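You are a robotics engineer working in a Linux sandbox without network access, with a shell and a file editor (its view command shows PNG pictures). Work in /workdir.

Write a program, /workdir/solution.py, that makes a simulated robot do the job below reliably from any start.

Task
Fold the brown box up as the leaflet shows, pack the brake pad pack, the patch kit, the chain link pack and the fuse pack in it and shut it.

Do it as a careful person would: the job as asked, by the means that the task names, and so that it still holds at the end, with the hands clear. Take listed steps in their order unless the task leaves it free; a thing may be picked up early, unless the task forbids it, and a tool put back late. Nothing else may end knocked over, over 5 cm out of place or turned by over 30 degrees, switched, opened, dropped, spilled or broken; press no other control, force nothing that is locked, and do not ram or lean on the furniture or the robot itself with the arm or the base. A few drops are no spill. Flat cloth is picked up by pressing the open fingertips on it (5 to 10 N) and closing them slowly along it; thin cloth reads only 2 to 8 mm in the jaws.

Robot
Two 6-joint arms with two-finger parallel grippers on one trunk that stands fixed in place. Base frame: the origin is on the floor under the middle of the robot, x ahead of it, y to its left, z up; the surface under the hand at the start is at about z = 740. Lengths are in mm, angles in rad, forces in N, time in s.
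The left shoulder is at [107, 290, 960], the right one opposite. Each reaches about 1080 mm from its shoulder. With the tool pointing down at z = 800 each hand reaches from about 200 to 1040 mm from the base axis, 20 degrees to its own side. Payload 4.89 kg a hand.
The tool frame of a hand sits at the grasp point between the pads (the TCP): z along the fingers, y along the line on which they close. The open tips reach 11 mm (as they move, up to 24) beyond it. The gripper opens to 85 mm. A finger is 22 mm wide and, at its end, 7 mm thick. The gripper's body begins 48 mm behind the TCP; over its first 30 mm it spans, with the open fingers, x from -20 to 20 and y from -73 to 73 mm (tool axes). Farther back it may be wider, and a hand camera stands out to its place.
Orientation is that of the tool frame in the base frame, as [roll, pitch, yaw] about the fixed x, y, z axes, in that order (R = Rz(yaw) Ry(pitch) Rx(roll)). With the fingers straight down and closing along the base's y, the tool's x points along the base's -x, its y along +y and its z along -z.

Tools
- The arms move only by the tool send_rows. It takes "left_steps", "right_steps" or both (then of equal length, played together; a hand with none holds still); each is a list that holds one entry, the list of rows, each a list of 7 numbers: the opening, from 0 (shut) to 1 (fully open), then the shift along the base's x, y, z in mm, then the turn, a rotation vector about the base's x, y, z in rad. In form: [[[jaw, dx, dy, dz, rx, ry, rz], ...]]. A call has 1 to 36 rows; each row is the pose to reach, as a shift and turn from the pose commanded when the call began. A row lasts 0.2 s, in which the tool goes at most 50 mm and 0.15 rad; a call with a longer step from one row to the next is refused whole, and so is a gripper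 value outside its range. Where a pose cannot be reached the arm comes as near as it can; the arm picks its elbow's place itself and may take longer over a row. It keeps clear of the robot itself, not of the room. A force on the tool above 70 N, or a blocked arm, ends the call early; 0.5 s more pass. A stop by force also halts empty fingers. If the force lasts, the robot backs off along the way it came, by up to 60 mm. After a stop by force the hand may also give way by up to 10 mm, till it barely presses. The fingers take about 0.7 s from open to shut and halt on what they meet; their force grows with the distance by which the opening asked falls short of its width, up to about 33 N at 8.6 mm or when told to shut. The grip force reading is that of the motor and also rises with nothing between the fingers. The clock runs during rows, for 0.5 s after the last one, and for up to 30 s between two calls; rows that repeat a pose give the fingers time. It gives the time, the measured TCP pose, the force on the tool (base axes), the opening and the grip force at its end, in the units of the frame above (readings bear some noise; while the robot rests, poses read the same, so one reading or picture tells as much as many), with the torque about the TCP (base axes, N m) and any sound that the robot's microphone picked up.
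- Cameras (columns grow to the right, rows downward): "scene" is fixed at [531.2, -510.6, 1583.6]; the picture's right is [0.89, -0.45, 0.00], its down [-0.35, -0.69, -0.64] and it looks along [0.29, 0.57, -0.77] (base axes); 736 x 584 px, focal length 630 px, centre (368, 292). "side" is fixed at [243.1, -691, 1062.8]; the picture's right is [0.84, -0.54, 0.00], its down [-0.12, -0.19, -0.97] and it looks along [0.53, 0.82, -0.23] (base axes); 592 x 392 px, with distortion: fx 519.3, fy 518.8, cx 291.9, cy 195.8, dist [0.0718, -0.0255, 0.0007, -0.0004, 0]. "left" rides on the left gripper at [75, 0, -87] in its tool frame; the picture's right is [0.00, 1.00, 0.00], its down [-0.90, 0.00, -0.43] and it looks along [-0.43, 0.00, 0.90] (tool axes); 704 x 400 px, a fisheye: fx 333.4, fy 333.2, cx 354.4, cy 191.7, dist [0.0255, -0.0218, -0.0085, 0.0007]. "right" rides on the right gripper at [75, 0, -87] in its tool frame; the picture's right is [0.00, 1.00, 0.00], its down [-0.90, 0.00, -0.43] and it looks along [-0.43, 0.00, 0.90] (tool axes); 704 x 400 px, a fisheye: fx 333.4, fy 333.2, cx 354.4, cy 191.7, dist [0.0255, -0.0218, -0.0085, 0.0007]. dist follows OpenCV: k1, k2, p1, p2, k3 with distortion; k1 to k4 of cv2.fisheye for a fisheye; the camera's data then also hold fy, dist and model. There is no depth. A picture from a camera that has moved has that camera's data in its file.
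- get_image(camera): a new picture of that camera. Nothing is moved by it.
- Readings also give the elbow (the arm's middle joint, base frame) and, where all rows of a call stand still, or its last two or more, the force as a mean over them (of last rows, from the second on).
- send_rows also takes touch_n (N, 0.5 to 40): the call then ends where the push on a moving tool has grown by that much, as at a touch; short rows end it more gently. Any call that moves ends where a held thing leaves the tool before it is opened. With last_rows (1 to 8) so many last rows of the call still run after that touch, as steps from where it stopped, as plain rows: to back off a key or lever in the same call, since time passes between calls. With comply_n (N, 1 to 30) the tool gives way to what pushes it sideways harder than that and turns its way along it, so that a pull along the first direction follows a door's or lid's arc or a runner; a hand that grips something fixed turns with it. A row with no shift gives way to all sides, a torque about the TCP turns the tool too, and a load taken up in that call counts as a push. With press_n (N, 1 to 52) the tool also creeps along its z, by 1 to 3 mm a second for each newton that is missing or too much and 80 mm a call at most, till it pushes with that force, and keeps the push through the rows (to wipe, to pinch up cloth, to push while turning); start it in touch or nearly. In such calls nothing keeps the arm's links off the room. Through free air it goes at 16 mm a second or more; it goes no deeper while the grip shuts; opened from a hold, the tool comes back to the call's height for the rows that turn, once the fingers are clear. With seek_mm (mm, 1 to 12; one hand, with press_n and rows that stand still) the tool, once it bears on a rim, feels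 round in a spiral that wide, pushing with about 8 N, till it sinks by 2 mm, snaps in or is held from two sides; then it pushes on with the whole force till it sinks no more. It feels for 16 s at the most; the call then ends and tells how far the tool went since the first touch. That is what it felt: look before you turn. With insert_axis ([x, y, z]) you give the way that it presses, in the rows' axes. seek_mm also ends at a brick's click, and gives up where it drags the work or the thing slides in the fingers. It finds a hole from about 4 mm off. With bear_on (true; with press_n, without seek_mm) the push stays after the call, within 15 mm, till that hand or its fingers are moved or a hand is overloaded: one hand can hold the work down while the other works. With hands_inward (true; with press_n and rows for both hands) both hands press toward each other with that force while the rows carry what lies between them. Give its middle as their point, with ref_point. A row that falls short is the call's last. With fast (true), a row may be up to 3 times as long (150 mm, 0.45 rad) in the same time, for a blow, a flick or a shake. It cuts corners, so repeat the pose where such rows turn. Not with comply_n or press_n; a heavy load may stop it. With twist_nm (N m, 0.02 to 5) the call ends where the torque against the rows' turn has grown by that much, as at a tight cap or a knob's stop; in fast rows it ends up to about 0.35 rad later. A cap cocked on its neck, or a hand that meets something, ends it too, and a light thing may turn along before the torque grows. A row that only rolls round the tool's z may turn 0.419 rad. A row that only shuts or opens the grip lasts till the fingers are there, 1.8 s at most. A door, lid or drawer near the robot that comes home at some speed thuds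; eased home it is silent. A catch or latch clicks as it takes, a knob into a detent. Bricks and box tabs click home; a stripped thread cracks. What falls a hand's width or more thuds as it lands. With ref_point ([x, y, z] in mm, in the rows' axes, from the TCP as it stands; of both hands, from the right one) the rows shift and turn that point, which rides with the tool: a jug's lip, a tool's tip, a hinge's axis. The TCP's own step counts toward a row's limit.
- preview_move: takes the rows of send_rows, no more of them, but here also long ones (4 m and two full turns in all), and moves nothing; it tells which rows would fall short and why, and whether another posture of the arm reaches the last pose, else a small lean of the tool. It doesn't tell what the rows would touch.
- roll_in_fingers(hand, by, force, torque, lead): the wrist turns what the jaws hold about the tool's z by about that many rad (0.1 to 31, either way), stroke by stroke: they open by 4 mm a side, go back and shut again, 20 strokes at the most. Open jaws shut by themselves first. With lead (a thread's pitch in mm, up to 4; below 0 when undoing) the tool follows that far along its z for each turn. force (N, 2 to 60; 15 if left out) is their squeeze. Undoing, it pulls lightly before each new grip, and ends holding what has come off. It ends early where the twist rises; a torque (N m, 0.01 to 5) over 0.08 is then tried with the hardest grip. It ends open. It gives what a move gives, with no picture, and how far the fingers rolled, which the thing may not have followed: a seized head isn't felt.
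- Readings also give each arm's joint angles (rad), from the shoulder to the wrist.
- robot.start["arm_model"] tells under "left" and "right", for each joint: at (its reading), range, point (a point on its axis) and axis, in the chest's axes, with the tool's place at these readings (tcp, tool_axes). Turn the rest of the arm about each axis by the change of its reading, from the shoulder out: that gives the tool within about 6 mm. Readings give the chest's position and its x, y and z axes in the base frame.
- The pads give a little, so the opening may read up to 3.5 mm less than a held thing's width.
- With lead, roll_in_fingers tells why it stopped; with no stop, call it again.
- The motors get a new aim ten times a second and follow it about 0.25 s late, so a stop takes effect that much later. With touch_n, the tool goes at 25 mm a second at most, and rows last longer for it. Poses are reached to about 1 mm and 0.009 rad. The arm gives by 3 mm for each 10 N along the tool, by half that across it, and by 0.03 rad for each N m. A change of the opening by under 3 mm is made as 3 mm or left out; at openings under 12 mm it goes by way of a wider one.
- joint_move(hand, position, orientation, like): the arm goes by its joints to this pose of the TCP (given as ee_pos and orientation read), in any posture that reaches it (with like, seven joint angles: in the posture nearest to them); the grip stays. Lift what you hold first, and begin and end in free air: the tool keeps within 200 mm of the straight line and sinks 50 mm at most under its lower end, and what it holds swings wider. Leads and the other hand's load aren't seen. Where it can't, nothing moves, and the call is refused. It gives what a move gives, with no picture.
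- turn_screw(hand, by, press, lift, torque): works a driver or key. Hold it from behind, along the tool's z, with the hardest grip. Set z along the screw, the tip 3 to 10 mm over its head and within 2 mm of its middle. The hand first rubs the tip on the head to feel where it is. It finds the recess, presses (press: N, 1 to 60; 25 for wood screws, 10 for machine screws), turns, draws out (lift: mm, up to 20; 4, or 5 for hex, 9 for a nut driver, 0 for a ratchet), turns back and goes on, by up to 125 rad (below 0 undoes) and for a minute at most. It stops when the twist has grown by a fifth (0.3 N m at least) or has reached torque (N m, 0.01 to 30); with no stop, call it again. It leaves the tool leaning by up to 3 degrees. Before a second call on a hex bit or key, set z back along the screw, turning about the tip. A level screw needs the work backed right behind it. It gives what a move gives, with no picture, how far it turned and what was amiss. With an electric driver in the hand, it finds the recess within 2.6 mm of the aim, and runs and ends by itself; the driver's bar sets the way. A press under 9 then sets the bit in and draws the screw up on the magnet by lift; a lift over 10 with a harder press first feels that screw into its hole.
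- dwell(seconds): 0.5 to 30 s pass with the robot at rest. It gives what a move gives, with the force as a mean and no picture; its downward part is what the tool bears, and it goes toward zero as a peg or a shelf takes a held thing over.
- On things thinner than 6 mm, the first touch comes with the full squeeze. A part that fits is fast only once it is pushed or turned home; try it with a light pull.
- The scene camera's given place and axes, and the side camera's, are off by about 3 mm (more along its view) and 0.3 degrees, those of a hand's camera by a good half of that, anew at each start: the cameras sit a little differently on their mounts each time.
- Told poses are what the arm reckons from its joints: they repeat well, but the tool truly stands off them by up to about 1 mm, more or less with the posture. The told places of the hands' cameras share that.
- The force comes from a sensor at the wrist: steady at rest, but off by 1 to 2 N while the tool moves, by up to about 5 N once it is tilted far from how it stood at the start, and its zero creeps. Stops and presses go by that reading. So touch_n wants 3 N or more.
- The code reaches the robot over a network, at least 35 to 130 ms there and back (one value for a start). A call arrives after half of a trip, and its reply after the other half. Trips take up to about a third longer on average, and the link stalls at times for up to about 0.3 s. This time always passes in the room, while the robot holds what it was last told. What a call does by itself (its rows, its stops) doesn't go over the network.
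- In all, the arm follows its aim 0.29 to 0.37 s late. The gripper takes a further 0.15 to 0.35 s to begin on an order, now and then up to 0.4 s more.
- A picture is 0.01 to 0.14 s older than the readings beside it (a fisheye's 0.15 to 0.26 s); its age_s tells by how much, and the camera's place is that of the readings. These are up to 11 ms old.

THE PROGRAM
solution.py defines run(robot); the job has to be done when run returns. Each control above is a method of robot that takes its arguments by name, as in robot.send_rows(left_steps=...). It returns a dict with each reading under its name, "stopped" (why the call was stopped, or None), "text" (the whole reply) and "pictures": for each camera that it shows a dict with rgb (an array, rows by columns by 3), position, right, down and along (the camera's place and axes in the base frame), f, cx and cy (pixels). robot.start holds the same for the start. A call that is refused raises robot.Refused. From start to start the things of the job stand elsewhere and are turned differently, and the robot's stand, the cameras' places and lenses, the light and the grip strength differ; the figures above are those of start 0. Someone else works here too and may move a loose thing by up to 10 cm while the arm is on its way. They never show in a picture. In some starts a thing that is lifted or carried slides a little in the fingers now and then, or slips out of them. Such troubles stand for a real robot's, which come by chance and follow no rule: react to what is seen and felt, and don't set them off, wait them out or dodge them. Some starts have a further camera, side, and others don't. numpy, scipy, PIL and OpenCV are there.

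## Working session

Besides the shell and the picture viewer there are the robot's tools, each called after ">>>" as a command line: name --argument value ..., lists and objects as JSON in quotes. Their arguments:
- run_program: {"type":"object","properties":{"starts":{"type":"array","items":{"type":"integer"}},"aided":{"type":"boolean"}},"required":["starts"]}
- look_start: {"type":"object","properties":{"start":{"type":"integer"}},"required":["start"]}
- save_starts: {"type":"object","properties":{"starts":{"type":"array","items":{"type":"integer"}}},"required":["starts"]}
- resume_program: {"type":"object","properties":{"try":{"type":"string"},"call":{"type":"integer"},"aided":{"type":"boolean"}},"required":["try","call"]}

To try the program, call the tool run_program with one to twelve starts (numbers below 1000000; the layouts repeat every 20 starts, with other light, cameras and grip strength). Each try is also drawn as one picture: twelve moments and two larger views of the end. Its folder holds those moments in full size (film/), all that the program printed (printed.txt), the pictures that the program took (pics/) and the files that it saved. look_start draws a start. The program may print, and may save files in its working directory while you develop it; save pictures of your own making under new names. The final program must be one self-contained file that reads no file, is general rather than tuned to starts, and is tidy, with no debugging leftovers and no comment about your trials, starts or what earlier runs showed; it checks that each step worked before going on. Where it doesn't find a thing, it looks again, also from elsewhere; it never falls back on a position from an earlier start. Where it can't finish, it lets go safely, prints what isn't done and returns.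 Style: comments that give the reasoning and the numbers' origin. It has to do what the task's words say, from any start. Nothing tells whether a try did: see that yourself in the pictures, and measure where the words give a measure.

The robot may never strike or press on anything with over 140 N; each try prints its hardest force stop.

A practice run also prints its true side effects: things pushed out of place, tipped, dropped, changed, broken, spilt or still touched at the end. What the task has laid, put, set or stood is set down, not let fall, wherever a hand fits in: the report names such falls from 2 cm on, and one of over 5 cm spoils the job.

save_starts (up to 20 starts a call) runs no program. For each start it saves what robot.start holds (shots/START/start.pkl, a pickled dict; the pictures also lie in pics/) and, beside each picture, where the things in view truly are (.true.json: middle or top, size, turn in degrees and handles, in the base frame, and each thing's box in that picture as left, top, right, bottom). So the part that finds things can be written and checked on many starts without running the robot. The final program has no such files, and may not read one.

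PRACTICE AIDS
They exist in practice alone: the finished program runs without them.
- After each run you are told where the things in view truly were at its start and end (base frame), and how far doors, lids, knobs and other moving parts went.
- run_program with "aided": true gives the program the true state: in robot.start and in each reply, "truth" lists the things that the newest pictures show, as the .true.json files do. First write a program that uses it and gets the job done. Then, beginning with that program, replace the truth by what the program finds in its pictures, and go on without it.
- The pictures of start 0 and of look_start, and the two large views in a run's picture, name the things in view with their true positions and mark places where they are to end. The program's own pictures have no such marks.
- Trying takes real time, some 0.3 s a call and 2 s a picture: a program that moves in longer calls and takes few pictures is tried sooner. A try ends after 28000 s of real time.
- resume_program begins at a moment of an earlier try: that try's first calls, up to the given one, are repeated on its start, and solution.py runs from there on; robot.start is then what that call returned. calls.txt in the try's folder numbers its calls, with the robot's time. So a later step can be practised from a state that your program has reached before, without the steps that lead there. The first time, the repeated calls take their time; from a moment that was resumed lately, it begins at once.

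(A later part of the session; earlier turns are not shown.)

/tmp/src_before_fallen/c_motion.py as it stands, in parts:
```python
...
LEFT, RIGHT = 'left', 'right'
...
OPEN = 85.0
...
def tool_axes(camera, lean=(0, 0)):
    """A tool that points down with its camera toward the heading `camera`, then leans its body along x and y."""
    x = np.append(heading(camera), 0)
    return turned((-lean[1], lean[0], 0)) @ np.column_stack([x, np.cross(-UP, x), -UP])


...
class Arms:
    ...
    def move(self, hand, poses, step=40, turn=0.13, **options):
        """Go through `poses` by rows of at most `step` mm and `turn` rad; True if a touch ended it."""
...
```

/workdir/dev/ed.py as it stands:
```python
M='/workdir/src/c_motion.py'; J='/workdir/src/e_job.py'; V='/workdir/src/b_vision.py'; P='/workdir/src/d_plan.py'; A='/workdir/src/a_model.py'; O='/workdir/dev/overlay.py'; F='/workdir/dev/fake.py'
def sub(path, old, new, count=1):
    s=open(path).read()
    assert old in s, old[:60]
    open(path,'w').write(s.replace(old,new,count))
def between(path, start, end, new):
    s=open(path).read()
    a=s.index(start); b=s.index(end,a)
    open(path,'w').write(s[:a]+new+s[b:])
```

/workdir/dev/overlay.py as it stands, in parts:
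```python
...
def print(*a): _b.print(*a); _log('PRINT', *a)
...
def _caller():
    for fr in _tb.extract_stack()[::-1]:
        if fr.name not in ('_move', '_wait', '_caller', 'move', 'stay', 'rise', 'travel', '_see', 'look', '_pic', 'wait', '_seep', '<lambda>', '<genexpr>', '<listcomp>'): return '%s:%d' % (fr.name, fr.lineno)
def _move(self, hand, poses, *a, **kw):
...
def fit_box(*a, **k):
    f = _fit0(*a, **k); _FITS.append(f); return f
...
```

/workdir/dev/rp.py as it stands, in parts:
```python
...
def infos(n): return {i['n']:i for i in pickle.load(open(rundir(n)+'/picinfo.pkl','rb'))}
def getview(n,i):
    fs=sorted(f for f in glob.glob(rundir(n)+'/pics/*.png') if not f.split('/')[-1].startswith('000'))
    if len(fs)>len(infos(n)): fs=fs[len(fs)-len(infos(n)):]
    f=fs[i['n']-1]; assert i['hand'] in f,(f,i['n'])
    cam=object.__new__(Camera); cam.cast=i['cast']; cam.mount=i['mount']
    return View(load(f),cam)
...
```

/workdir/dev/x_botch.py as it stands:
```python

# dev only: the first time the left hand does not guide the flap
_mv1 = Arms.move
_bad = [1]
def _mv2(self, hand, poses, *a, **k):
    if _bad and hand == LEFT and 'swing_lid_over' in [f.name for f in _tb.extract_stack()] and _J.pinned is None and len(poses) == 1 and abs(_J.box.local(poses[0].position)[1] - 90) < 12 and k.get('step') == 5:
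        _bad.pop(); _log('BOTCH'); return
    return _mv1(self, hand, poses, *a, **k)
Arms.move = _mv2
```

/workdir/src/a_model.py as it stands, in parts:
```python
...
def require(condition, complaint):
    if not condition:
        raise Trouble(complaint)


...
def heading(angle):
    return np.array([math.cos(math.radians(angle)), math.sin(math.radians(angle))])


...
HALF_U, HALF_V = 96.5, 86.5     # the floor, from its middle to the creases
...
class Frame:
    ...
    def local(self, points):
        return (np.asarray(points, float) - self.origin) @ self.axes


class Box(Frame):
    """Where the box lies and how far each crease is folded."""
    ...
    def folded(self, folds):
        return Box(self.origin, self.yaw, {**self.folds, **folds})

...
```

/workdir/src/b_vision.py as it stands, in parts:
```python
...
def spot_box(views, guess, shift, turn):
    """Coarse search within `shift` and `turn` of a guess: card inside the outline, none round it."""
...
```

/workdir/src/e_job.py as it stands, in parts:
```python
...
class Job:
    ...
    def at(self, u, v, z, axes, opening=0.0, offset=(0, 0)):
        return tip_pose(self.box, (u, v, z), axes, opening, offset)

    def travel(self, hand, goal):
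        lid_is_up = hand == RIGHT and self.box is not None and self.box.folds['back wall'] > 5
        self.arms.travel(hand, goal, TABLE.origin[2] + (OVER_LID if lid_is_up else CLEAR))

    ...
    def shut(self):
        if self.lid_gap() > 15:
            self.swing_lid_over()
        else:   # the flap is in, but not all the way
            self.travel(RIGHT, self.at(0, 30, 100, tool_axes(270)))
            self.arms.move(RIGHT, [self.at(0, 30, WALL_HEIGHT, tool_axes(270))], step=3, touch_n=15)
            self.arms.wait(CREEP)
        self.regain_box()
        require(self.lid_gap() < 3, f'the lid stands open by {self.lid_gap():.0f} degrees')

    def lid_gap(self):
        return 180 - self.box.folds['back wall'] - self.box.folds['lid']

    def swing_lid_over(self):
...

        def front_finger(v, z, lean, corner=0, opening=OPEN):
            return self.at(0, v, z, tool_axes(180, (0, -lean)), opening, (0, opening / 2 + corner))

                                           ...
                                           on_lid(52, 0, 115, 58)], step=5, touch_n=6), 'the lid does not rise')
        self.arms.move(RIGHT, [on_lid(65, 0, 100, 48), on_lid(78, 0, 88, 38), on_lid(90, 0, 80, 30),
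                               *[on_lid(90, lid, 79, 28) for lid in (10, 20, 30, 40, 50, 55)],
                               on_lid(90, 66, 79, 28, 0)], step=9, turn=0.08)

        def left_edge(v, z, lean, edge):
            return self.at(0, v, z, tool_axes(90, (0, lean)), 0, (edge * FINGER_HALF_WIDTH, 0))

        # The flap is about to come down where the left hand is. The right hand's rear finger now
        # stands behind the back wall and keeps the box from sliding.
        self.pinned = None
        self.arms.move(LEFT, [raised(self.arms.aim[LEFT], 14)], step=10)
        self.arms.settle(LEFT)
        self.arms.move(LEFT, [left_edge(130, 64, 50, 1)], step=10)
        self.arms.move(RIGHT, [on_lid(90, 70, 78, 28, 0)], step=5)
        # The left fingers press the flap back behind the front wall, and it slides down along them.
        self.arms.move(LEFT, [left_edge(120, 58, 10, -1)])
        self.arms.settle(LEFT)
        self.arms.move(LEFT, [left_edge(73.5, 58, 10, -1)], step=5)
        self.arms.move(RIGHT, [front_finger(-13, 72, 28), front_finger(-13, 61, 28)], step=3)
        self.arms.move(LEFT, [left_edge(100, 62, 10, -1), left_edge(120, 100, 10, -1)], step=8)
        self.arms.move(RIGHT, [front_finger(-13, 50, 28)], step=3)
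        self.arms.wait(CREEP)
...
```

View /workdir/v/b.png

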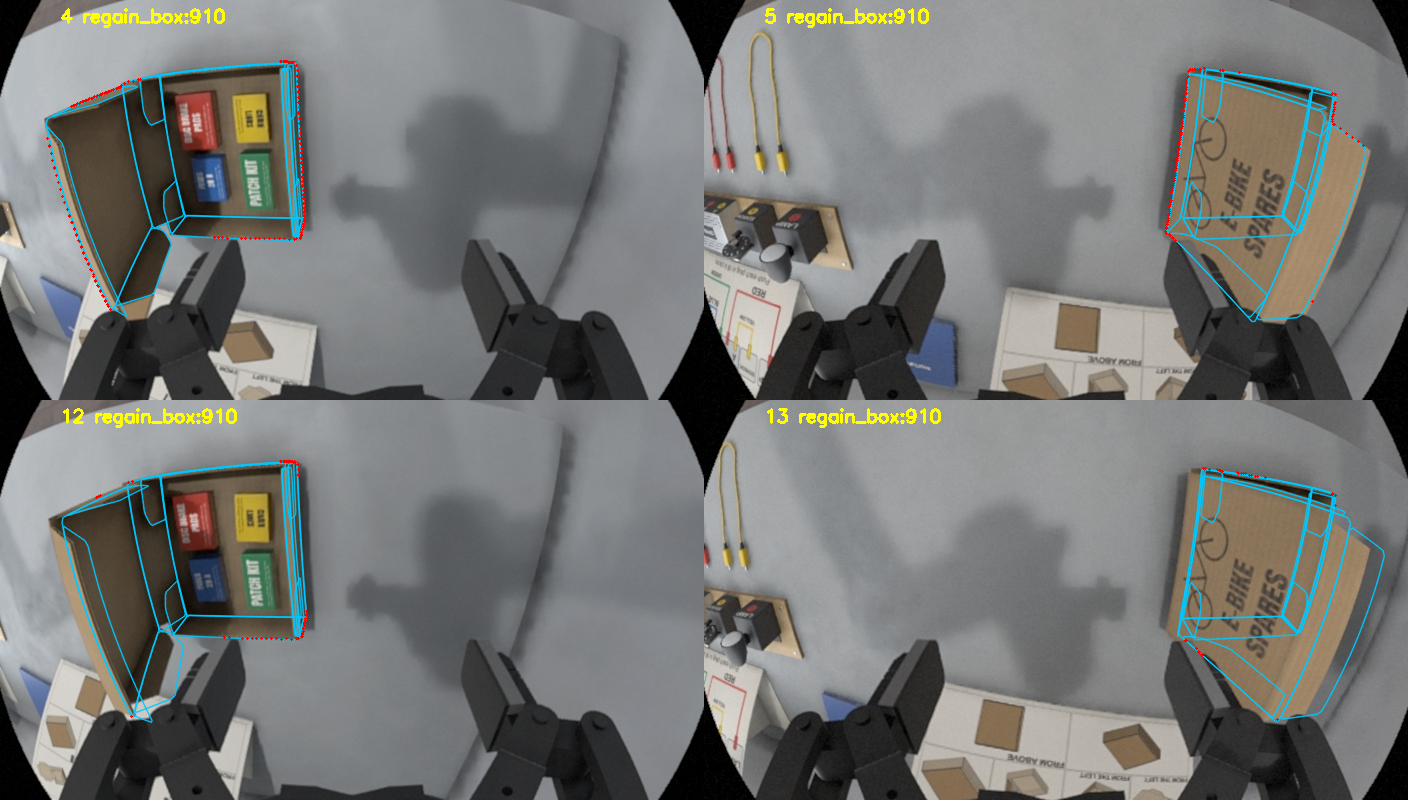

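```bash
cd /workdir && cat > /tmp/t1.py <<'E'
import sys; sys.path[:0]=['/workdir/dev','/workdir']
from rp import *
import time
I=infos('39')
for pair in ((7,8),(9,10),(18,19)):
    views=[getview('39',I[k]) for k in pair]; last=Box(*I[pair[0]]['box']); tb=Box(*I[pair[0]]['true'])
    print(pair,{k:I[pair[0]]['folds'][k] for k in ('back wall','lid','flap')}, {k:round(v) for k,v in last.folds.items()})
    R=[]
    for wall in range(88,0,-15):
      for lid in range(92,0,-15):
        g=spot_box(views,last.folded({'back wall':wall,'lid':lid}),160,45)
        f=fit_box(views,g,{n:4 for n,a in g.folds.items() if a})
        R.append((f.matched,wall,lid,tb.local(g.origin)[:2].round(),round(g.yaw-tb.yaw),tb.local(f.box.origin)[:2].round(),[round(f.box.folds[k]) for k in ('back wall','lid','flap')]))
    for r in sorted(R,key=lambda r:-r[0])[:5]+[r for r in R if r[1] in (58,43) and r[2] in (47,62)]: print('  ',r)
E
OMP_NUM_THREADS=1 python3 /tmp/t1.py
```

```text
(7, 8) {'back wall': 52.7, 'lid': 52.9, 'flap': 54.8} {'floor': 0, 'front wall': 90, 'wall top': 80, 'inner wall': 100, 'back wall': 51, 'lid': 54, 'flap': 52, 'near side': 88, 'near back ear': 90, 'near front ear': 90, 'near wing': 90, 'far side': 88, 'far back ear': 90, 'far front ear': 90, 'far wing': 90}
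   (420, 73, 47, array([-4., -6.]), -1, array([-1., -4.]), [55, 52, 54])
   (412, 58, 62, array([-3.,  4.]), -1, array([-1., -4.]), [54, 52, 53])
   (412, 58, 47, array([-8., 10.]), 5, array([-1., -4.]), [55, 52, 53])
   (409, 28, 77, array([-7., 29.]), 2, array([-1.,  7.]), [44, 61, 47])
   (403, 28, 92, array([-3.,  9.]), -1, array([-1.,  7.]), [43, 61, 47])
   (412, 58, 62, array([-3.,  4.]), -1, array([-1., -4.]), [54, 52, 53])
   (412, 58, 47, array([-8., 10.]), 5, array([-1., -4.]), [55, 52, 53])
   (378, 43, 62, array([-7., 20.]), 5, array([-1.,  3.]), [48, 57, 49])
   (35, 43, 47, array([-2., 19.]), 23, array([-2., 23.]), [45, 48, 52])
(9, 10) {'back wall': 52.7, 'lid': 52.9, 'flap': 54.8} {'floor': 0, 'front wall': 90, 'wall top': 80, 'inner wall': 100, 'back wall': 55, 'lid': 52, 'flap': 52, 'near side': 88, 'near back ear': 90, 'near front ear': 90, 'near wing': 90, 'far side': 88, 'far back ear': 90, 'far front ear': 90, 'far wing': 90}
   (273, 73, 32, array([ -2., -14.]), 0, array([  0., -16.]), [68, 41, 63])
   (258, 58, 47, array([-1., -4.]), 0, array([-0., -3.]), [54, 52, 53])
   (256, 43, 62, array([-0.,  6.]), 0, array([-0.,  1.]), [49, 56, 46])
   (250, 28, 77, array([-1.,  1.]), 0, array([-0.,  3.]), [47, 58, 43])
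   (203, 73, 62, array([-1., -9.]), -3, array([  1., -16.]), [68, 61, 55])
   (180, 58, 62, array([-1., -4.]), -6, array([-0., -1.]), [51, 63, 56])
   (258, 58, 47, array([-1., -4.]), 0, array([-0., -3.]), [54, 52, 53])
   (256, 43, 62, array([-0.,  6.]), 0, array([-0.,  1.]), [49, 56, 46])
   (181, 43, 47, array([-10.,  11.]), 6, array([0., 2.]), [48, 48, 51])
(18, 19) {'back wall': 52.7, 'lid': 52.9, 'flap': 54.8} {'floor': 0, 'front wall': 90, 'wall top': 80, 'inner wall': 100, 'back wall': 66, 'lid': 42, 'flap': 52, 'near side': 88, 'near back ear': 90, 'near front ear': 90, 'near wing': 90, 'far side': 88, 'far back ear': 90, 'far front ear': 90, 'far wing': 90}
   (284, 73, 32, array([ -2., -15.]), 0, array([  0., -16.]), [69, 40, 63])
   (267, 58, 47, array([-1., -6.]), 0, array([-1., -3.]), [54, 52, 53])
   (264, 43, 62, array([-1., -1.]), 0, array([-1.,  0.]), [50, 55, 48])
   (263, 28, 77, array([-1., -1.]), 0, array([-0.,  3.]), [47, 57, 43])
   (218, 73, 62, array([ -1., -11.]), 0, array([ -0., -16.]), [68, 61, 54])
   (188, 58, 62, array([-1., -6.]), -6, array([-0., -2.]), [52, 63, 57])
   (267, 58, 47, array([-1., -6.]), 0, array([-1., -3.]), [54, 52, 53])
   (264, 43, 62, array([-1., -1.]), 0, array([-1.,  0.]), [50, 55, 48])
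   (188, 43, 47, array([-10.,  10.]), 6, array([0., 2.]), [49, 48, 51])
```

```bash
cd /workdir && PYTHONPATH=dev python3 - <<'E'
from ed import *
between(J,"        def front_finger(v, z, lean","        def left_edge(",'''        def front_finger(v, z, lean, opening=OPEN, corner=0):
            return self.at(0, v, z, tool_axes(180, (0, -lean)), opening, (0, opening / 2 + corner))

        def on_lid(back_wall, distance, opening=OPEN):
            """The front finger's outer corner on the straight lid, `distance` from the floor's crease."""
            along = heading(back_wall)
            return front_finger(-HALF_V - distance * along[0] - along[1], 1.5 + distance * along[1] - along[0], 60, opening, 7)

        def behind_wall(lean):
            """The rear fingertip 2 mm behind the upright back wall, just under the lid's crease."""
            return self.at(0, -90, 43.5, tool_axes(180, (0, -lean)), OPEN, (0, -OPEN / 2))

        # The hand leans more than the lid does, so that only a fingertip touches it. Half shut, it gets
        # low enough to pass under a lid that has sagged to 27 degrees.
        self.travel(RIGHT, front_finger(-330, 85, 60, 30, 7))
        require(not self.arms.move(RIGHT, [on_lid(25, 184, 30), on_lid(35, 184, 30), on_lid(45, 179, 55), on_lid(52, 164)],
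                                   step=5, touch_n=6), 'the lid does not rise')
        # The back wall must be upright before the lid comes down, or the wings would land on the back ears.
        # So the rear finger holds it, and the hand turns about that fingertip.
        self.arms.move(RIGHT, [on_lid(65, 149), on_lid(78, 137), on_lid(90, 129), *map(behind_wall, (64, 55, 46, 37, 28))],
                       step=9, turn=0.08)

''')
sub(J,"""        # The flap is about to come down where the left hand is. The right hand's rear finger now
        # stands behind the back wall and keeps the box from sliding.
""","""        # The flap is about to come down where the left hand is; the rear finger now keeps the box from sliding.
""")
sub(J,"[on_lid(90, 70, 78, 28, 0)]","[front_finger(-13.5, 78, 28)]")
E
python3 -c "
import math
w=math.radians(160); print(-86.5-78*math.cos(w)-math.sin(w), 50.5+78*math.sin(w)-math.cos(w))"
sed -i "s/if fr.name not in ('_move',/if fr.name not in ('_mv2', '_move',/" dev/overlay.py
./mk --resume 34_32 "shut" --extra dev/x_botch.py --tries 2
```

```text
-13.545995722024827 78.11726380018808
resume try 034_start32 call 311 shut the lid
```

>>> resume_program --try "034_start32" --call 311 --aided true

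```text
start 32: the program ran to its end; ended at 921 s after 53 calls; force stops 0; side effects: none; picture: runs/040_start32/film.png
truly, at the start (base frame, mm): brown box middle [724.0, 109.0, 741.0], turned 168.0 degrees; brake pad pack middle [497.0, 430.0, 750.0], turned -164.0 degrees; brown box inside top [724.0, 107.0, 743.0], turned 168.0 degrees; patch kit middle [646.0, 383.0, 750.0], turned 173.0 degrees; chain link pack middle [633.0, 472.0, 749.0], turned 7.0 degrees; fuse pack middle [862.0, 346.0, 749.0], turned 166.0 degrees; brown box right back ear middle [582.0, 26.0, 741.0], turned to 0.0 degrees (shut 90.0, open 0.0); brown box right lid wing middle [569.0, -83.0, 741.0], turned to 0.0 degrees (shut 90.0, open 0.0); brown box right side middle [606.0, 134.0, 741.0], turned to 0.0 degrees (shut 90.0, open 0.0); brown box back wall middle [700.0, 0.0, 741.0], turned to -0.0 degrees (shut 90.0, open 0.0); brown box lid middle [678.0, -104.0, 741.0], turned to 0.0 degrees (shut 90.0, open 0.0); brown box right front ear middle [629.0, 244.0, 741.0], turned to -0.0 degrees (shut 90.0, open 0.0); brown box lid flap middle [657.0, -203.0, 741.0], turned to 0.0 degrees (shut 90.0, open 0.0); brown box left back ear middle [819.0, -25.0, 741.0], turned to 0.0 degrees (shut 90.0, open 0.0); brown box left lid wing middle [786.0, -130.0, 741.0], turned to 0.0 degrees (shut 90.0, open 0.0); brown box front wall middle [747.0, 217.0, 741.0], turned to -0.0 degrees (shut 90.0, open 0.0)
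truly, at the end (base frame, mm): brown box middle [626.0, 135.0, 741.0], turned -177.0 degrees; brown box inside top [627.0, 134.0, 743.0], turned -177.0 degrees; patch kit middle [663.0, 174.0, 753.0], turned -177.0 degrees; chain link pack middle [587.0, 170.0, 752.0], turned 3.0 degrees; brown box wall top middle [622.0, 219.0, 791.0], turned to 89.9 degrees (shut 90.0, open 0.0); brown box right front ear middle [555.0, 215.0, 766.0], turned to 89.6 degrees (shut 90.0, open 0.0); brown box front wall middle [622.0, 222.0, 766.0], turned to 89.4 degrees (shut 90.0, open 0.0); brown box lid flap middle [623.0, 210.0, 768.0], turned to 86.5 degrees (shut 90.0, open 0.0); brown box inner wall middle [622.0, 215.0, 766.0], turned to 89.3 degrees (shut 90.0, open 0.0); brown box lid middle [627.0, 128.0, 790.0], turned to 93.2 degrees (shut 90.0, open 0.0); brown box right lid wing middle [535.0, 127.0, 770.0], turned to 91.1 degrees (shut 90.0, open 0.0); brown box right side middle [530.0, 130.0, 766.0], turned to 89.3 degrees (shut 90.0, open 0.0); brown box back wall middle [631.0, 48.0, 766.0], turned to 87.5 degrees (shut 90.0, open 0.0); brown box right back ear middle [562.0, 48.0, 766.0], turned to 89.4 degrees (shut 90.0, open 0.0); brown box left lid wing middle [718.0, 136.0, 770.0], turned to 91.6 degrees (shut 90.0, open 0.0); brown box left side middle [723.0, 140.0, 766.0], turned to 89.3 degrees (shut 90.0, open 0.0)
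truly, parts that move: brown box right back ear turns from 90 (shut) to 0 (open) degrees: 0 at the start, 0 to 90.1 on the way, 89.4 at the end; brown box right lid wing turns from 90 (shut) to 0 (open) degrees: 0 at the start, 0 to 91.9 on the way, 91.1 at the end; brown box right side turns from 90 (shut) to 0 (open) degrees: 0 at the start, 0 to 89.3 on the way, 89.3 at the end; brown box back wall turns from 90 (shut) to 0 (open) degrees: -0 at the start, -0 to 90.5 on the way, 87.5 at the end; brown box lid turns from 90 (shut) to 0 (open) degrees: 0 at the start, -0.3 to 93.2 on the way, 93.2 at the end; brown box right front ear turns from 90 (shut) to 0 (open) degrees: -0 at the start, -0 to 89.6 on the way, 89.6 at the end; brown box lid flap turns from 90 (shut) to 0 (open) degrees: 0 at the start, 0 to 101.4 on the way, 86.5 at the end; brown box left back ear turns from 90 (shut) to 0 (open) degrees: 0 at the start, 0 to 90.6 on the way, 89.4 at the end
shut the lid: the lid stands open by 72 degrees
shut the lid: the lid stands open by 4 degrees
Not done: shut the lid
```

```bash
cd /workdir && ./lg 40 | grep -v -E "look_down_on|let_go|go_home|regain_box:[0-9]+ tip"
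```

```text
#### 040_start32
== shut the lid (call 311, t 774)
 313 SEE pic[1] swing_lid_over:1345 ok=True n107 sh0.91 sp1.54 err [-0.8 -1.4 -0.5] 0.1 0.1s 
 315 782.1 l land:961 tip[0.3 76.6 73.3] F[0 2 1] w0.0 
 316 783.7 l land:962 tip[0.9 76.9 60.4] F[0 2 2] w0.0 TOUCH
 317 785.6 l pin:976 tip[0.8 77.2 59.9] F[-4 1 21] w0.0 
 318 789.6 r swing_lid_over:1363 tip[-0.5 -341.5 66.1] F[-0 1 -0] w29.9 
 319 797.1 r swing_lid_over:1364 tip[0.2 -212.4 87.6] F[-0 -0 -1] w84.7 BW=52
 320 803.0 r swing_lid_over:1368 tip[0.5 -52.2 63.8] F[1 0 1] w85.3 BW=90 LID=65
 321 804.1 l swing_lid_over:1376 tip[-0.2 77.2 66.7] F[0 3 -0] w0.0 FL=50
 322 805.9 l swing_lid_over:1378 tip[0.4 122.5 72.4] F[-0 2 0] w0.0 
 323 807.0 r swing_lid_over:1379 tip[0.6 -50.5 58.4] F[-0 1 1] w85.3 LID=69
 324 808.9 l swing_lid_over:1381 tip[0.7 131 56.4] F[-0 1 1] w0.0 
BOTCH
 325 811.0 r swing_lid_over:1384 tip[1.1 -50.3 41.2] F[-0 1 1] w85.3 LID=82
 326 813.4 l swing_lid_over:1385 tip[-0.1 130.7 98.3] F[-0 1 0] w0.0 
 327 814.9 r swing_lid_over:1386 tip[1.1 -49.4 34.3] F[-1 2 9] w85.3 LID=86 FL=36
 328 821.5 wait FL[-0 1 1] FR[-1 2 8] FL=34
 329 824.9 r swing_lid_over:1389 tip[0.2 -87.8 120.7] F[-0 1 -1] w84.7 Efb=88 BW=65 LID=58 FL=48
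 333 SEE pic[2, 3] regain_box:910 ok=True n288 sh0.71 sp0.41 err [0.5 -16.8 -0.5] -0.0 7.2s shape 69 39
PRINT shut the lid: the lid stands open by 72 degrees
 339 SEE pic[4, 5] regain_box:910 ok=True n327 sh0.97 sp0.47 err [-0.2 -1 -0.5] -0.0 7.3s shape 51 53
 341 SEE pic[6] swing_lid_over:1345 ok=True n45 sh0.82 sp1.03 err [-0.5 -0.3 -0.5] 0.4 0.2s 
 343 858.8 l land:961 tip[0.4 76.7 73.9] F[-0 2 1] w0.0 
 344 860.4 l land:962 tip[0.5 76.7 60.7] F[1 2 2] w0.0 TOUCH
 345 862.2 l pin:976 tip[0.6 76.8 60.3] F[-3 1 19] w0.0 
 346 866.3 r swing_lid_over:1363 tip[-0.4 -341.7 66.2] F[-1 1 -0] w29.6 
 347 873.8 r swing_lid_over:1364 tip[0 -212.3 87.4] F[-0 1 -0] w85.3 
 348 880.5 r swing_lid_over:1368 tip[0.1 -51.5 62.8] F[-0 -1 1] w85.3 BW=87 LID=70 BOX 626 134 y2.6 t0
 349 881.6 l swing_lid_over:1376 tip[0.2 77.6 67.7] F[-1 3 -0] w0.0 FL=45
 350 883.3 l swing_lid_over:1378 tip[0.1 122.9 72.3] F[0 2 1] w0.0 FL=48
 351 884.4 r swing_lid_over:1379 tip[0.7 -49.9 58] F[-0 -1 1] w85.3 LID=72
 352 886.2 l swing_lid_over:1381 tip[0.1 130.7 55.9] F[0 1 1] w0.0 BOX 626 135 y2.6 t0
 353 888.9 l swing_lid_over:1383 tip[-0.3 84.2 54.9] F[-0 4 1] w0.0 FL=96
 354 891.0 r swing_lid_over:1384 tip[0.9 -50 43.3] F[-1 -1 6] w85.7 LID=84 FL=101
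 355 893.6 l swing_lid_over:1385 tip[-0 130.9 98.4] F[-0 1 1] w0.0 LID=86 FL=91
 356 895.1 r swing_lid_over:1386 tip[0.9 -49.3 30.3] F[-0 1 2] w85.3 LID=93 FL=87
 357 901.7 wait FL[-0 1 1] FR[-0 1 2] 
 358 905.1 r swing_lid_over:1389 tip[0.7 -87 120.1] F[0 1 -1] w85.3 
 362 SEE pic[7, 8] regain_box:910 ok=True n693 sh0.92 sp0.25 err [-0.2 -0.1 -0.5] 0.2 7.2s shape 87 89
PRINT shut the lid: the lid stands open by 4 degrees
PRINT Not done: shut the lid
END t 921 calls 364 cpu 23
```

```bash
cd /workdir && PYTHONPATH=dev python3 - <<'E'
from ed import *
sub(J,"""        require(self.lid_gap() < 3, f'the""","""        # With the flap outside, the lid springs 70 degrees open; the last 5 are hidden by the walls.
        require(self.lid_gap() < 7, f'the""")
E
for s in 31 38; do ./lg 34_$s | awk '/== fold the near wing/{f=1} /== fold the far wing/{f=0} f' | grep -v -E "go_home|let_go|regain_box:[0-9]+ tip" | cut -c1-150; done;  ./lg 34_38 | awk '/== fold the near side/{f=1} /PRINT/{if(f)exit} f' | grep -v -E "go_home" | cut -c1-150
```

```text
== fold the near wing (call 158, t 449)
 160 455.6 l land:889 tip[39.9 -229.8 70] F[-1 0 0] w85.3 
 161 459.3 l land:890 tip[40.2 -229.8 7.4] F[-1 0 1] w85.3 TOUCH
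 162 461.3 l pin:904 tip[40.9 -229.9 6.7] F[-12 4 42] w85.6 
 163 SEE pic[26] pin:907 ok=True n170 sh0.75 sp0.41 err [0.7 -0.2 -0.3] -0.3 0.1s 
 164 465.3 r lift_panel:964 tip[-75.6 -230 14] F[0 -0 0] w0.0 
 165 467.6 r lift_panel:965 tip[-74.8 -229.9 2.7] F[-0 -0 2] w0.0 TOUCH
 166 470.2 r lift_panel:967 tip[-152.1 -230 27.6] F[1 -1 0] w0.0 
 167 472.4 r lift_panel:969 tip[-152.1 -229.9 -0.3] F[1 -0 0] w0.0 
 168 473.9 r lift_panel:976 tip[-149 -229.8 -0.5] F[-2 -1 1] w0.0 TOUCH
 169 475.1 r lift_panel:981 tip[-149.5 -230.4 1.4] F[1 -0 -0] w0.0 
 170 476.9 r lift_panel:976 tip[-142.5 -230.5 0.9] F[-0 0 0] w0.0 BOX 686 92 y-4.3 t0 TOUCH
 171 482.1 r lift_panel:987 tip[-113 -230.2 35.5] F[-0 -0 -0] w0.0 BOX 688 92 y-4.2 t0
 172 484.7 wait FL[-4 2 40] FR[0 0 -0] 
 173 487.1 r lift_panel:990 tip[-148 -229.9 8.1] F[0 -0 0] w0.0 
 174 491.5 r fold_panel:1003 tip[-70.9 -229.9 14.9] F[0 -0 0] w0.0 
 175 498.1 wait FL[-4 2 40] FR[-0 -0 0] 
 176 500.3 r fold_panel:1006 tip[-132.9 -230.1 32.9] F[0 -0 0] w0.0 
 178 SEE pic[27] is_folded:872 ok=True n161 sh0.65 sp0.39 err [0.8 -0.7 -0.3] -0.3 0.1s 
 180 SEE pic[28] is_folded:872 ok=True n108 sh0.50 sp0.72 err [0.3 -0.3 -0.3] -0.2 0.1s 
 180 FOLD near wing False ['pic27 4 m-0.50', 'pic28 4 m-0.46'] true 0.6
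PRINT fold the near wing: the near wing stands at 4 degrees
 186 SEE pic[29, 30] regain_box:838 ok=True n663 sh0.97 sp0.24 err [-0.5 -0.6 -0.3] -0.5 0.2s 
 188 522.4 l land:889 tip[39.9 -230 69.9] F[-1 1 0] w85.3 
 189 526.1 l land:890 tip[40.5 -230.1 7.6] F[-1 0 2] w85.3 TOUCH
 190 528.1 l pin:904 tip[40.9 -230.2 6.6] F[-9 3 42] w85.6 
 191 SEE pic[31] pin:907 ok=True n172 sh0.84 sp0.41 err [0.4 -0.1 -0.3] -0.2 0.1s 
 192 532.0 r lift_panel:964 tip[-75.3 -229.8 14.4] F[0 -0 0] w0.0 
 193 534.3 r lift_panel:965 tip[-74.9 -229.8 2.9] F[-0 -0 2] w0.0 TOUCH
 194 536.9 r lift_panel:967 tip[-152.2 -230 27.7] F[1 -0 0] w0.0 
 195 539.1 r lift_panel:969 tip[-151 -229.7 -0.3] F[0 -0 1] w0.0 
 196 541.0 r lift_panel:976 tip[-142.9 -229.7 -0.1] F[-1 -0 1] w0.0 TOUCH
 197 546.4 r lift_panel:987 tip[-115.2 -229.9 34.8] F[-6 -0 2] w0.0 Wn=70 BOX 689 92 y-4.1 t0
 198 549.0 wait FL[-1 0 40] FR[-5 0 2] 
 199 551.4 r lift_panel:990 tip[-148.6 -230.1 8] F[0 -0 0] w0.0 Wn=37
 200 555.8 r fold_panel:1003 tip[-71.3 -229.7 16.3] F[-2 0 4] w0.0 Wn=154
 201 562.4 wait FL[-3 1 42] FR[-1 1 3] 
 202 564.5 r fold_panel:1006 tip[-132.9 -230 32.5] F[1 -0 0] w0.0 Wn=91
 204 SEE pic[32] is_folded:872 ok=True n221 sh0.86 sp0.38 err [0.6 -0.2 -0.3] -0.4 0.1s 
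 204 FOLD near wing True ['pic32 90 m0.11'] true 91.1
 done: Sn=89 Sf=89 Enf=90 Enb=90 Efb=89 Wn=91 WT=89 IW=90 Eff=90 FW=89
== fold the near wing (call 160, t 444)
 162 450.3 l land:889 tip[39.9 -230.1 69.4] F[-0 0 -0] w84.8 
 163 454.0 l land:890 tip[40.2 -230.3 7.6] F[-1 0 1] w85.1 TOUCH
 164 456.0 l pin:904 tip[40.5 -230.6 6.5] F[-9 6 41] w86.0 
 165 SEE pic[27] pin:907 ok=True n172 sh0.92 sp0.41 err [0.8 0.1 -0.6] -0.0 0.1s 
 166 459.8 r lift_panel:964 tip[-75.1 -229.7 14.1] F[0 -0 1] w0.0 
 167 462.1 r lift_panel:965 tip[-74.8 -229.9 3.1] F[1 -1 2] w0.0 TOUCH
 168 464.8 r lift_panel:967 tip[-152.5 -230.5 28.1] F[0 -0 0] w0.0 
 169 467.1 r lift_panel:969 tip[-151.3 -229.9 0.4] F[-1 1 2] w0.0 
 170 468.6 r lift_panel:976 tip[-146.2 -229.6 0.4] F[0 -0 1] w0.0 TOUCH
 171 473.7 r lift_panel:987 tip[-115.9 -229.5 34.3] F[-1 0 -0] w0.0 BOX 574 40 y5.1 t0
 172 476.3 wait FL[-3 3 40] FR[-0 -0 0] 
 173 478.6 r lift_panel:990 tip[-150.8 -229.4 8.1] F[0 0 1] w0.0 
 174 482.9 r fold_panel:1003 tip[-74.5 -230 14.2] F[0 0 1] w0.0 
 175 489.6 wait FL[-3 2 40] FR[0 -1 1] 
 176 491.7 r fold_panel:1006 tip[-135.8 -230.1 32.8] F[0 0 0] w0.0 
 178 SEE pic[28] is_folded:872 ok=True n136 sh0.69 sp0.41 err [1 0.1 -0.6] -0.3 0.1s 
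 180 SEE pic[29] is_folded:872 ok=True n106 sh0.54 sp0.72 err [0.7 0.7 -0.6] -0.2 0.1s 
 180 FOLD near wing False ['pic28 2 m-0.47', 'pic29 4 m-0.45'] true 0.8
PRINT fold the near wing: the near wing stands at 4 degrees
 186 SEE pic[30, 31] regain_box:838 ok=True n628 sh0.97 sp0.24 err [0.6 -0.6 -0.6] -0.0 0.2s 
 188 513.3 l land:889 tip[40.5 -230.2 69.7] F[-0 0 -0] w84.8 
 189 517.0 l land:890 tip[40.1 -230.3 7.6] F[-1 0 1] w85.1 TOUCH
 190 519.0 l pin:904 tip[40.1 -230.3 6.6] F[-7 6 41] w85.7 
 191 SEE pic[32] pin:907 ok=True n128 sh0.95 sp0.54 err [0.4 0.2 -0.6] 0.0 0.1s 
 192 522.8 r lift_panel:964 tip[-75.5 -229.8 14.4] F[-0 0 1] w0.0 
 193 525.0 r lift_panel:965 tip[-74.8 -229.6 3.1] F[1 -1 2] w0.0 TOUCH
 194 527.5 r lift_panel:967 tip[-152.6 -230.2 27.7] F[0 0 0] w0.0 
 195 529.7 r lift_panel:969 tip[-151.4 -230.1 0.8] F[-0 -0 1] w0.0 
 196 531.5 r lift_panel:976 tip[-143.6 -230.4 0.4] F[0 -0 2] w0.0 TOUCH
 197 536.6 r lift_panel:987 tip[-115.7 -229.7 37.4] F[-9 -1 9] w0.0 Wn=70 BOX 577 40 y5.1 t0
 198 539.2 wait FL[-0 3 41] FR[-8 -2 9] 
 199 541.5 r lift_panel:990 tip[-148.8 -230.1 8.2] F[-0 -0 1] w0.0 Wn=37
 200 545.9 r fold_panel:1003 tip[-71.4 -229.7 15.7] F[-2 0 4] w0.0 Wn=156
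 201 552.4 wait FL[-1 3 42] FR[-2 0 4] 
 202 554.6 r fold_panel:1006 tip[-133.6 -229.9 32.8] F[0 0 0] w0.0 Wn=92
 204 SEE pic[33] is_folded:872 ok=True n204 sh0.94 sp0.39 err [0.7 0.2 -0.6] -0.1 0.1s 
 204 FOLD near wing True ['pic33 92 m0.08'] true 92.1
 done: Sn=90 Sf=90 Enf=90 Enb=90 Efb=89 FW=89 WT=93 Wn=92 IW=86 Eff=90
== fold the near side (call 30, t 60)
 32 65.6 l land:889 tip[44.9 -8.8 71.1] F[0 0 0] w85.1 
 33 69.2 l land:890 tip[45.2 -9.8 8.8] F[-1 0 1] w85.1 TOUCH
 34 71.1 l pin:904 tip[45.2 -9.8 8] F[-10 1 43] w85.7 
 35 SEE pic[11] pin:907 ok=True n197 sh0.90 sp0.29 err [0.2 -0.2 -0.6] 0.1 0.1s 
 36 75.2 r lift_panel:964 tip[-78.4 -9.5 13.1] F[0 -0 0] w0.0 
 37 77.4 r lift_panel:965 tip[-79.4 -10.2 3.2] F[1 -0 2] w0.0 TOUCH
 38 80.1 r lift_panel:967 tip[-164.3 -9.7 27.7] F[-0 -0 0] w0.0 
 39 83.2 r lift_panel:969 tip[-164.9 -10 1.8] F[0 -0 0] w0.0 
```

```bash
cd /workdir && cat > dev/lifts.py <<'E'
import re,glob,sys,numpy as np
L={'near side':(0,-1,145.5),'far side':(0,1,145.5),'inner wall':(1,1,190),'near wing':(0,-1,133),'far wing':(0,1,133),'flap':(1,-1,339)}
rows=[]
for r in sys.argv[1:]:
  for d in sorted(glob.glob('/workdir/runs/%03d_start*'%int(r))):
    cur=None; seq=[]
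    def flush():
        if len(seq)>=6:
            ax,s,edge=L[cur]
            out=[]
            for tip,F,t,rest in seq[3:-2]: out.append('(e%+.1f z%.1f Fz%.0f%s)'%(s*tip[ax]-edge-11,tip[2],F[2],' T' if t else ''))
            tip,F,t,rest=seq[-2]; m=re.search(r'(Sn|Sf|IW|Wn|Wf|FL)=(\d+)',rest)
            rows.append((cur,d[-11:],'card %.1f'%seq[1][0][2],' '.join(out),'F%.0f'%np.linalg.norm(F),m.group(0) if m else 'SLIP'))
        seq.clear()
    for l in open(d+'/log.txt'):
        m=re.match(r'== fold the (.*) \(',l)
        if m: flush(); cur=m.group(1)
        m=re.search(r'lift_panel:\d+ tip\[(.*?)\] F\[(.*?)\] (.*)',l)
        if m: seq.append((np.array(m[1].split(),float),np.array(m[2].split(),float),'TOUCH' in l,m[3]))
        elif 'wait' not in l and seq: flush()
for k in L:
    R=[r for r in rows if r[0]==k]
    e=np.array([[float(x) for x in re.findall(r'\(e(\S+) z(\S+)',r[3])[-1]] for r in R])
    print('==',k,len(R),'early mean %.1f sd %.1f; z mean %.1f sd %.1f'%(e[:,0].mean(),e[:,0].std(),e[:,1].mean(),e[:,1].std()),'F',sorted(int(r[4][1:]) for r in R))
    for r,x in zip(R,e):
        if abs(x[0]-np.median(e[:,0]))>1.3 or r[3].count('(')>2 or r[5]=='SLIP': print('  ',*r[1:])
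E
python3 dev/lifts.py 29 30 31 34
```

```text
== near side 16 early mean -1.1 sd 1.0; z mean -0.1 sd 0.7 F [5, 5, 5, 5, 7, 9, 10, 10, 12, 13, 13, 13, 13, 15, 16, 16]
   029_start21 card 2.7 (e+8.0 z-0.9 Fz0) (e+0.4 z-0.2 Fz1 T) F16 Sn=69
   031_start28 card 2.0 (e+8.2 z-0.7 Fz2) (e+0.1 z-0.8 Fz1 T) F5 Sn=70
   034_start31 card 2.6 (e+8.3 z-0.5 Fz0) (e+1.2 z-0.9 Fz1 T) F13 Sn=68
== far side 16 early mean -0.0 sd 0.4; z mean 0.7 sd 0.4 F [4, 4, 4, 5, 5, 5, 5, 5, 5, 5, 6, 8, 9, 10, 12, 13]
== inner wall 16 early mean -0.0 sd 0.8; z mean 0.3 sd 0.3 F [4, 5, 5, 5, 6, 10, 12, 14, 14, 14, 14, 14, 15, 15, 17, 18]
   031_start22 card 2.8 (e+7.6 z14.9 Fz0 T) (e+9.1 z9.0 Fz0) (e+8.6 z-0.2 Fz2) (e-1.3 z-0.1 Fz1 T) F5 IW=58
   031_start34 card 3.3 (e+7.7 z0.9 Fz0) (e-1.4 z0.7 Fz0 T) F14 IW=64
== near wing 18 early mean -0.7 sd 0.9; z mean 0.1 sd 0.6 F [0, 1, 4, 5, 6, 6, 6, 7, 13, 13, 13, 16, 16, 16, 16, 16, 18, 20]
   034_start31 card 2.7 (e+8.1 z-0.3 Fz0) (e+5.0 z-0.5 Fz1 T) (e+5.5 z1.4 Fz-0) (e-1.5 z0.9 Fz0 T) F0 SLIP
   034_start38 card 3.1 (e+7.3 z0.4 Fz2) (e+2.2 z0.4 Fz1 T) F1 SLIP
== far wing 16 early mean 0.0 sd 0.4; z mean 0.7 sd 0.8 F [5, 5, 5, 5, 5, 5, 6, 6, 8, 11, 11, 11, 11, 12, 13, 14]
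== flap 16 early mean 0.5 sd 0.4; z mean 0.1 sd 0.6 F [3, 4, 4, 4, 4, 4, 4, 4, 4, 5, 5, 5, 5, 9, 13, 18]
```

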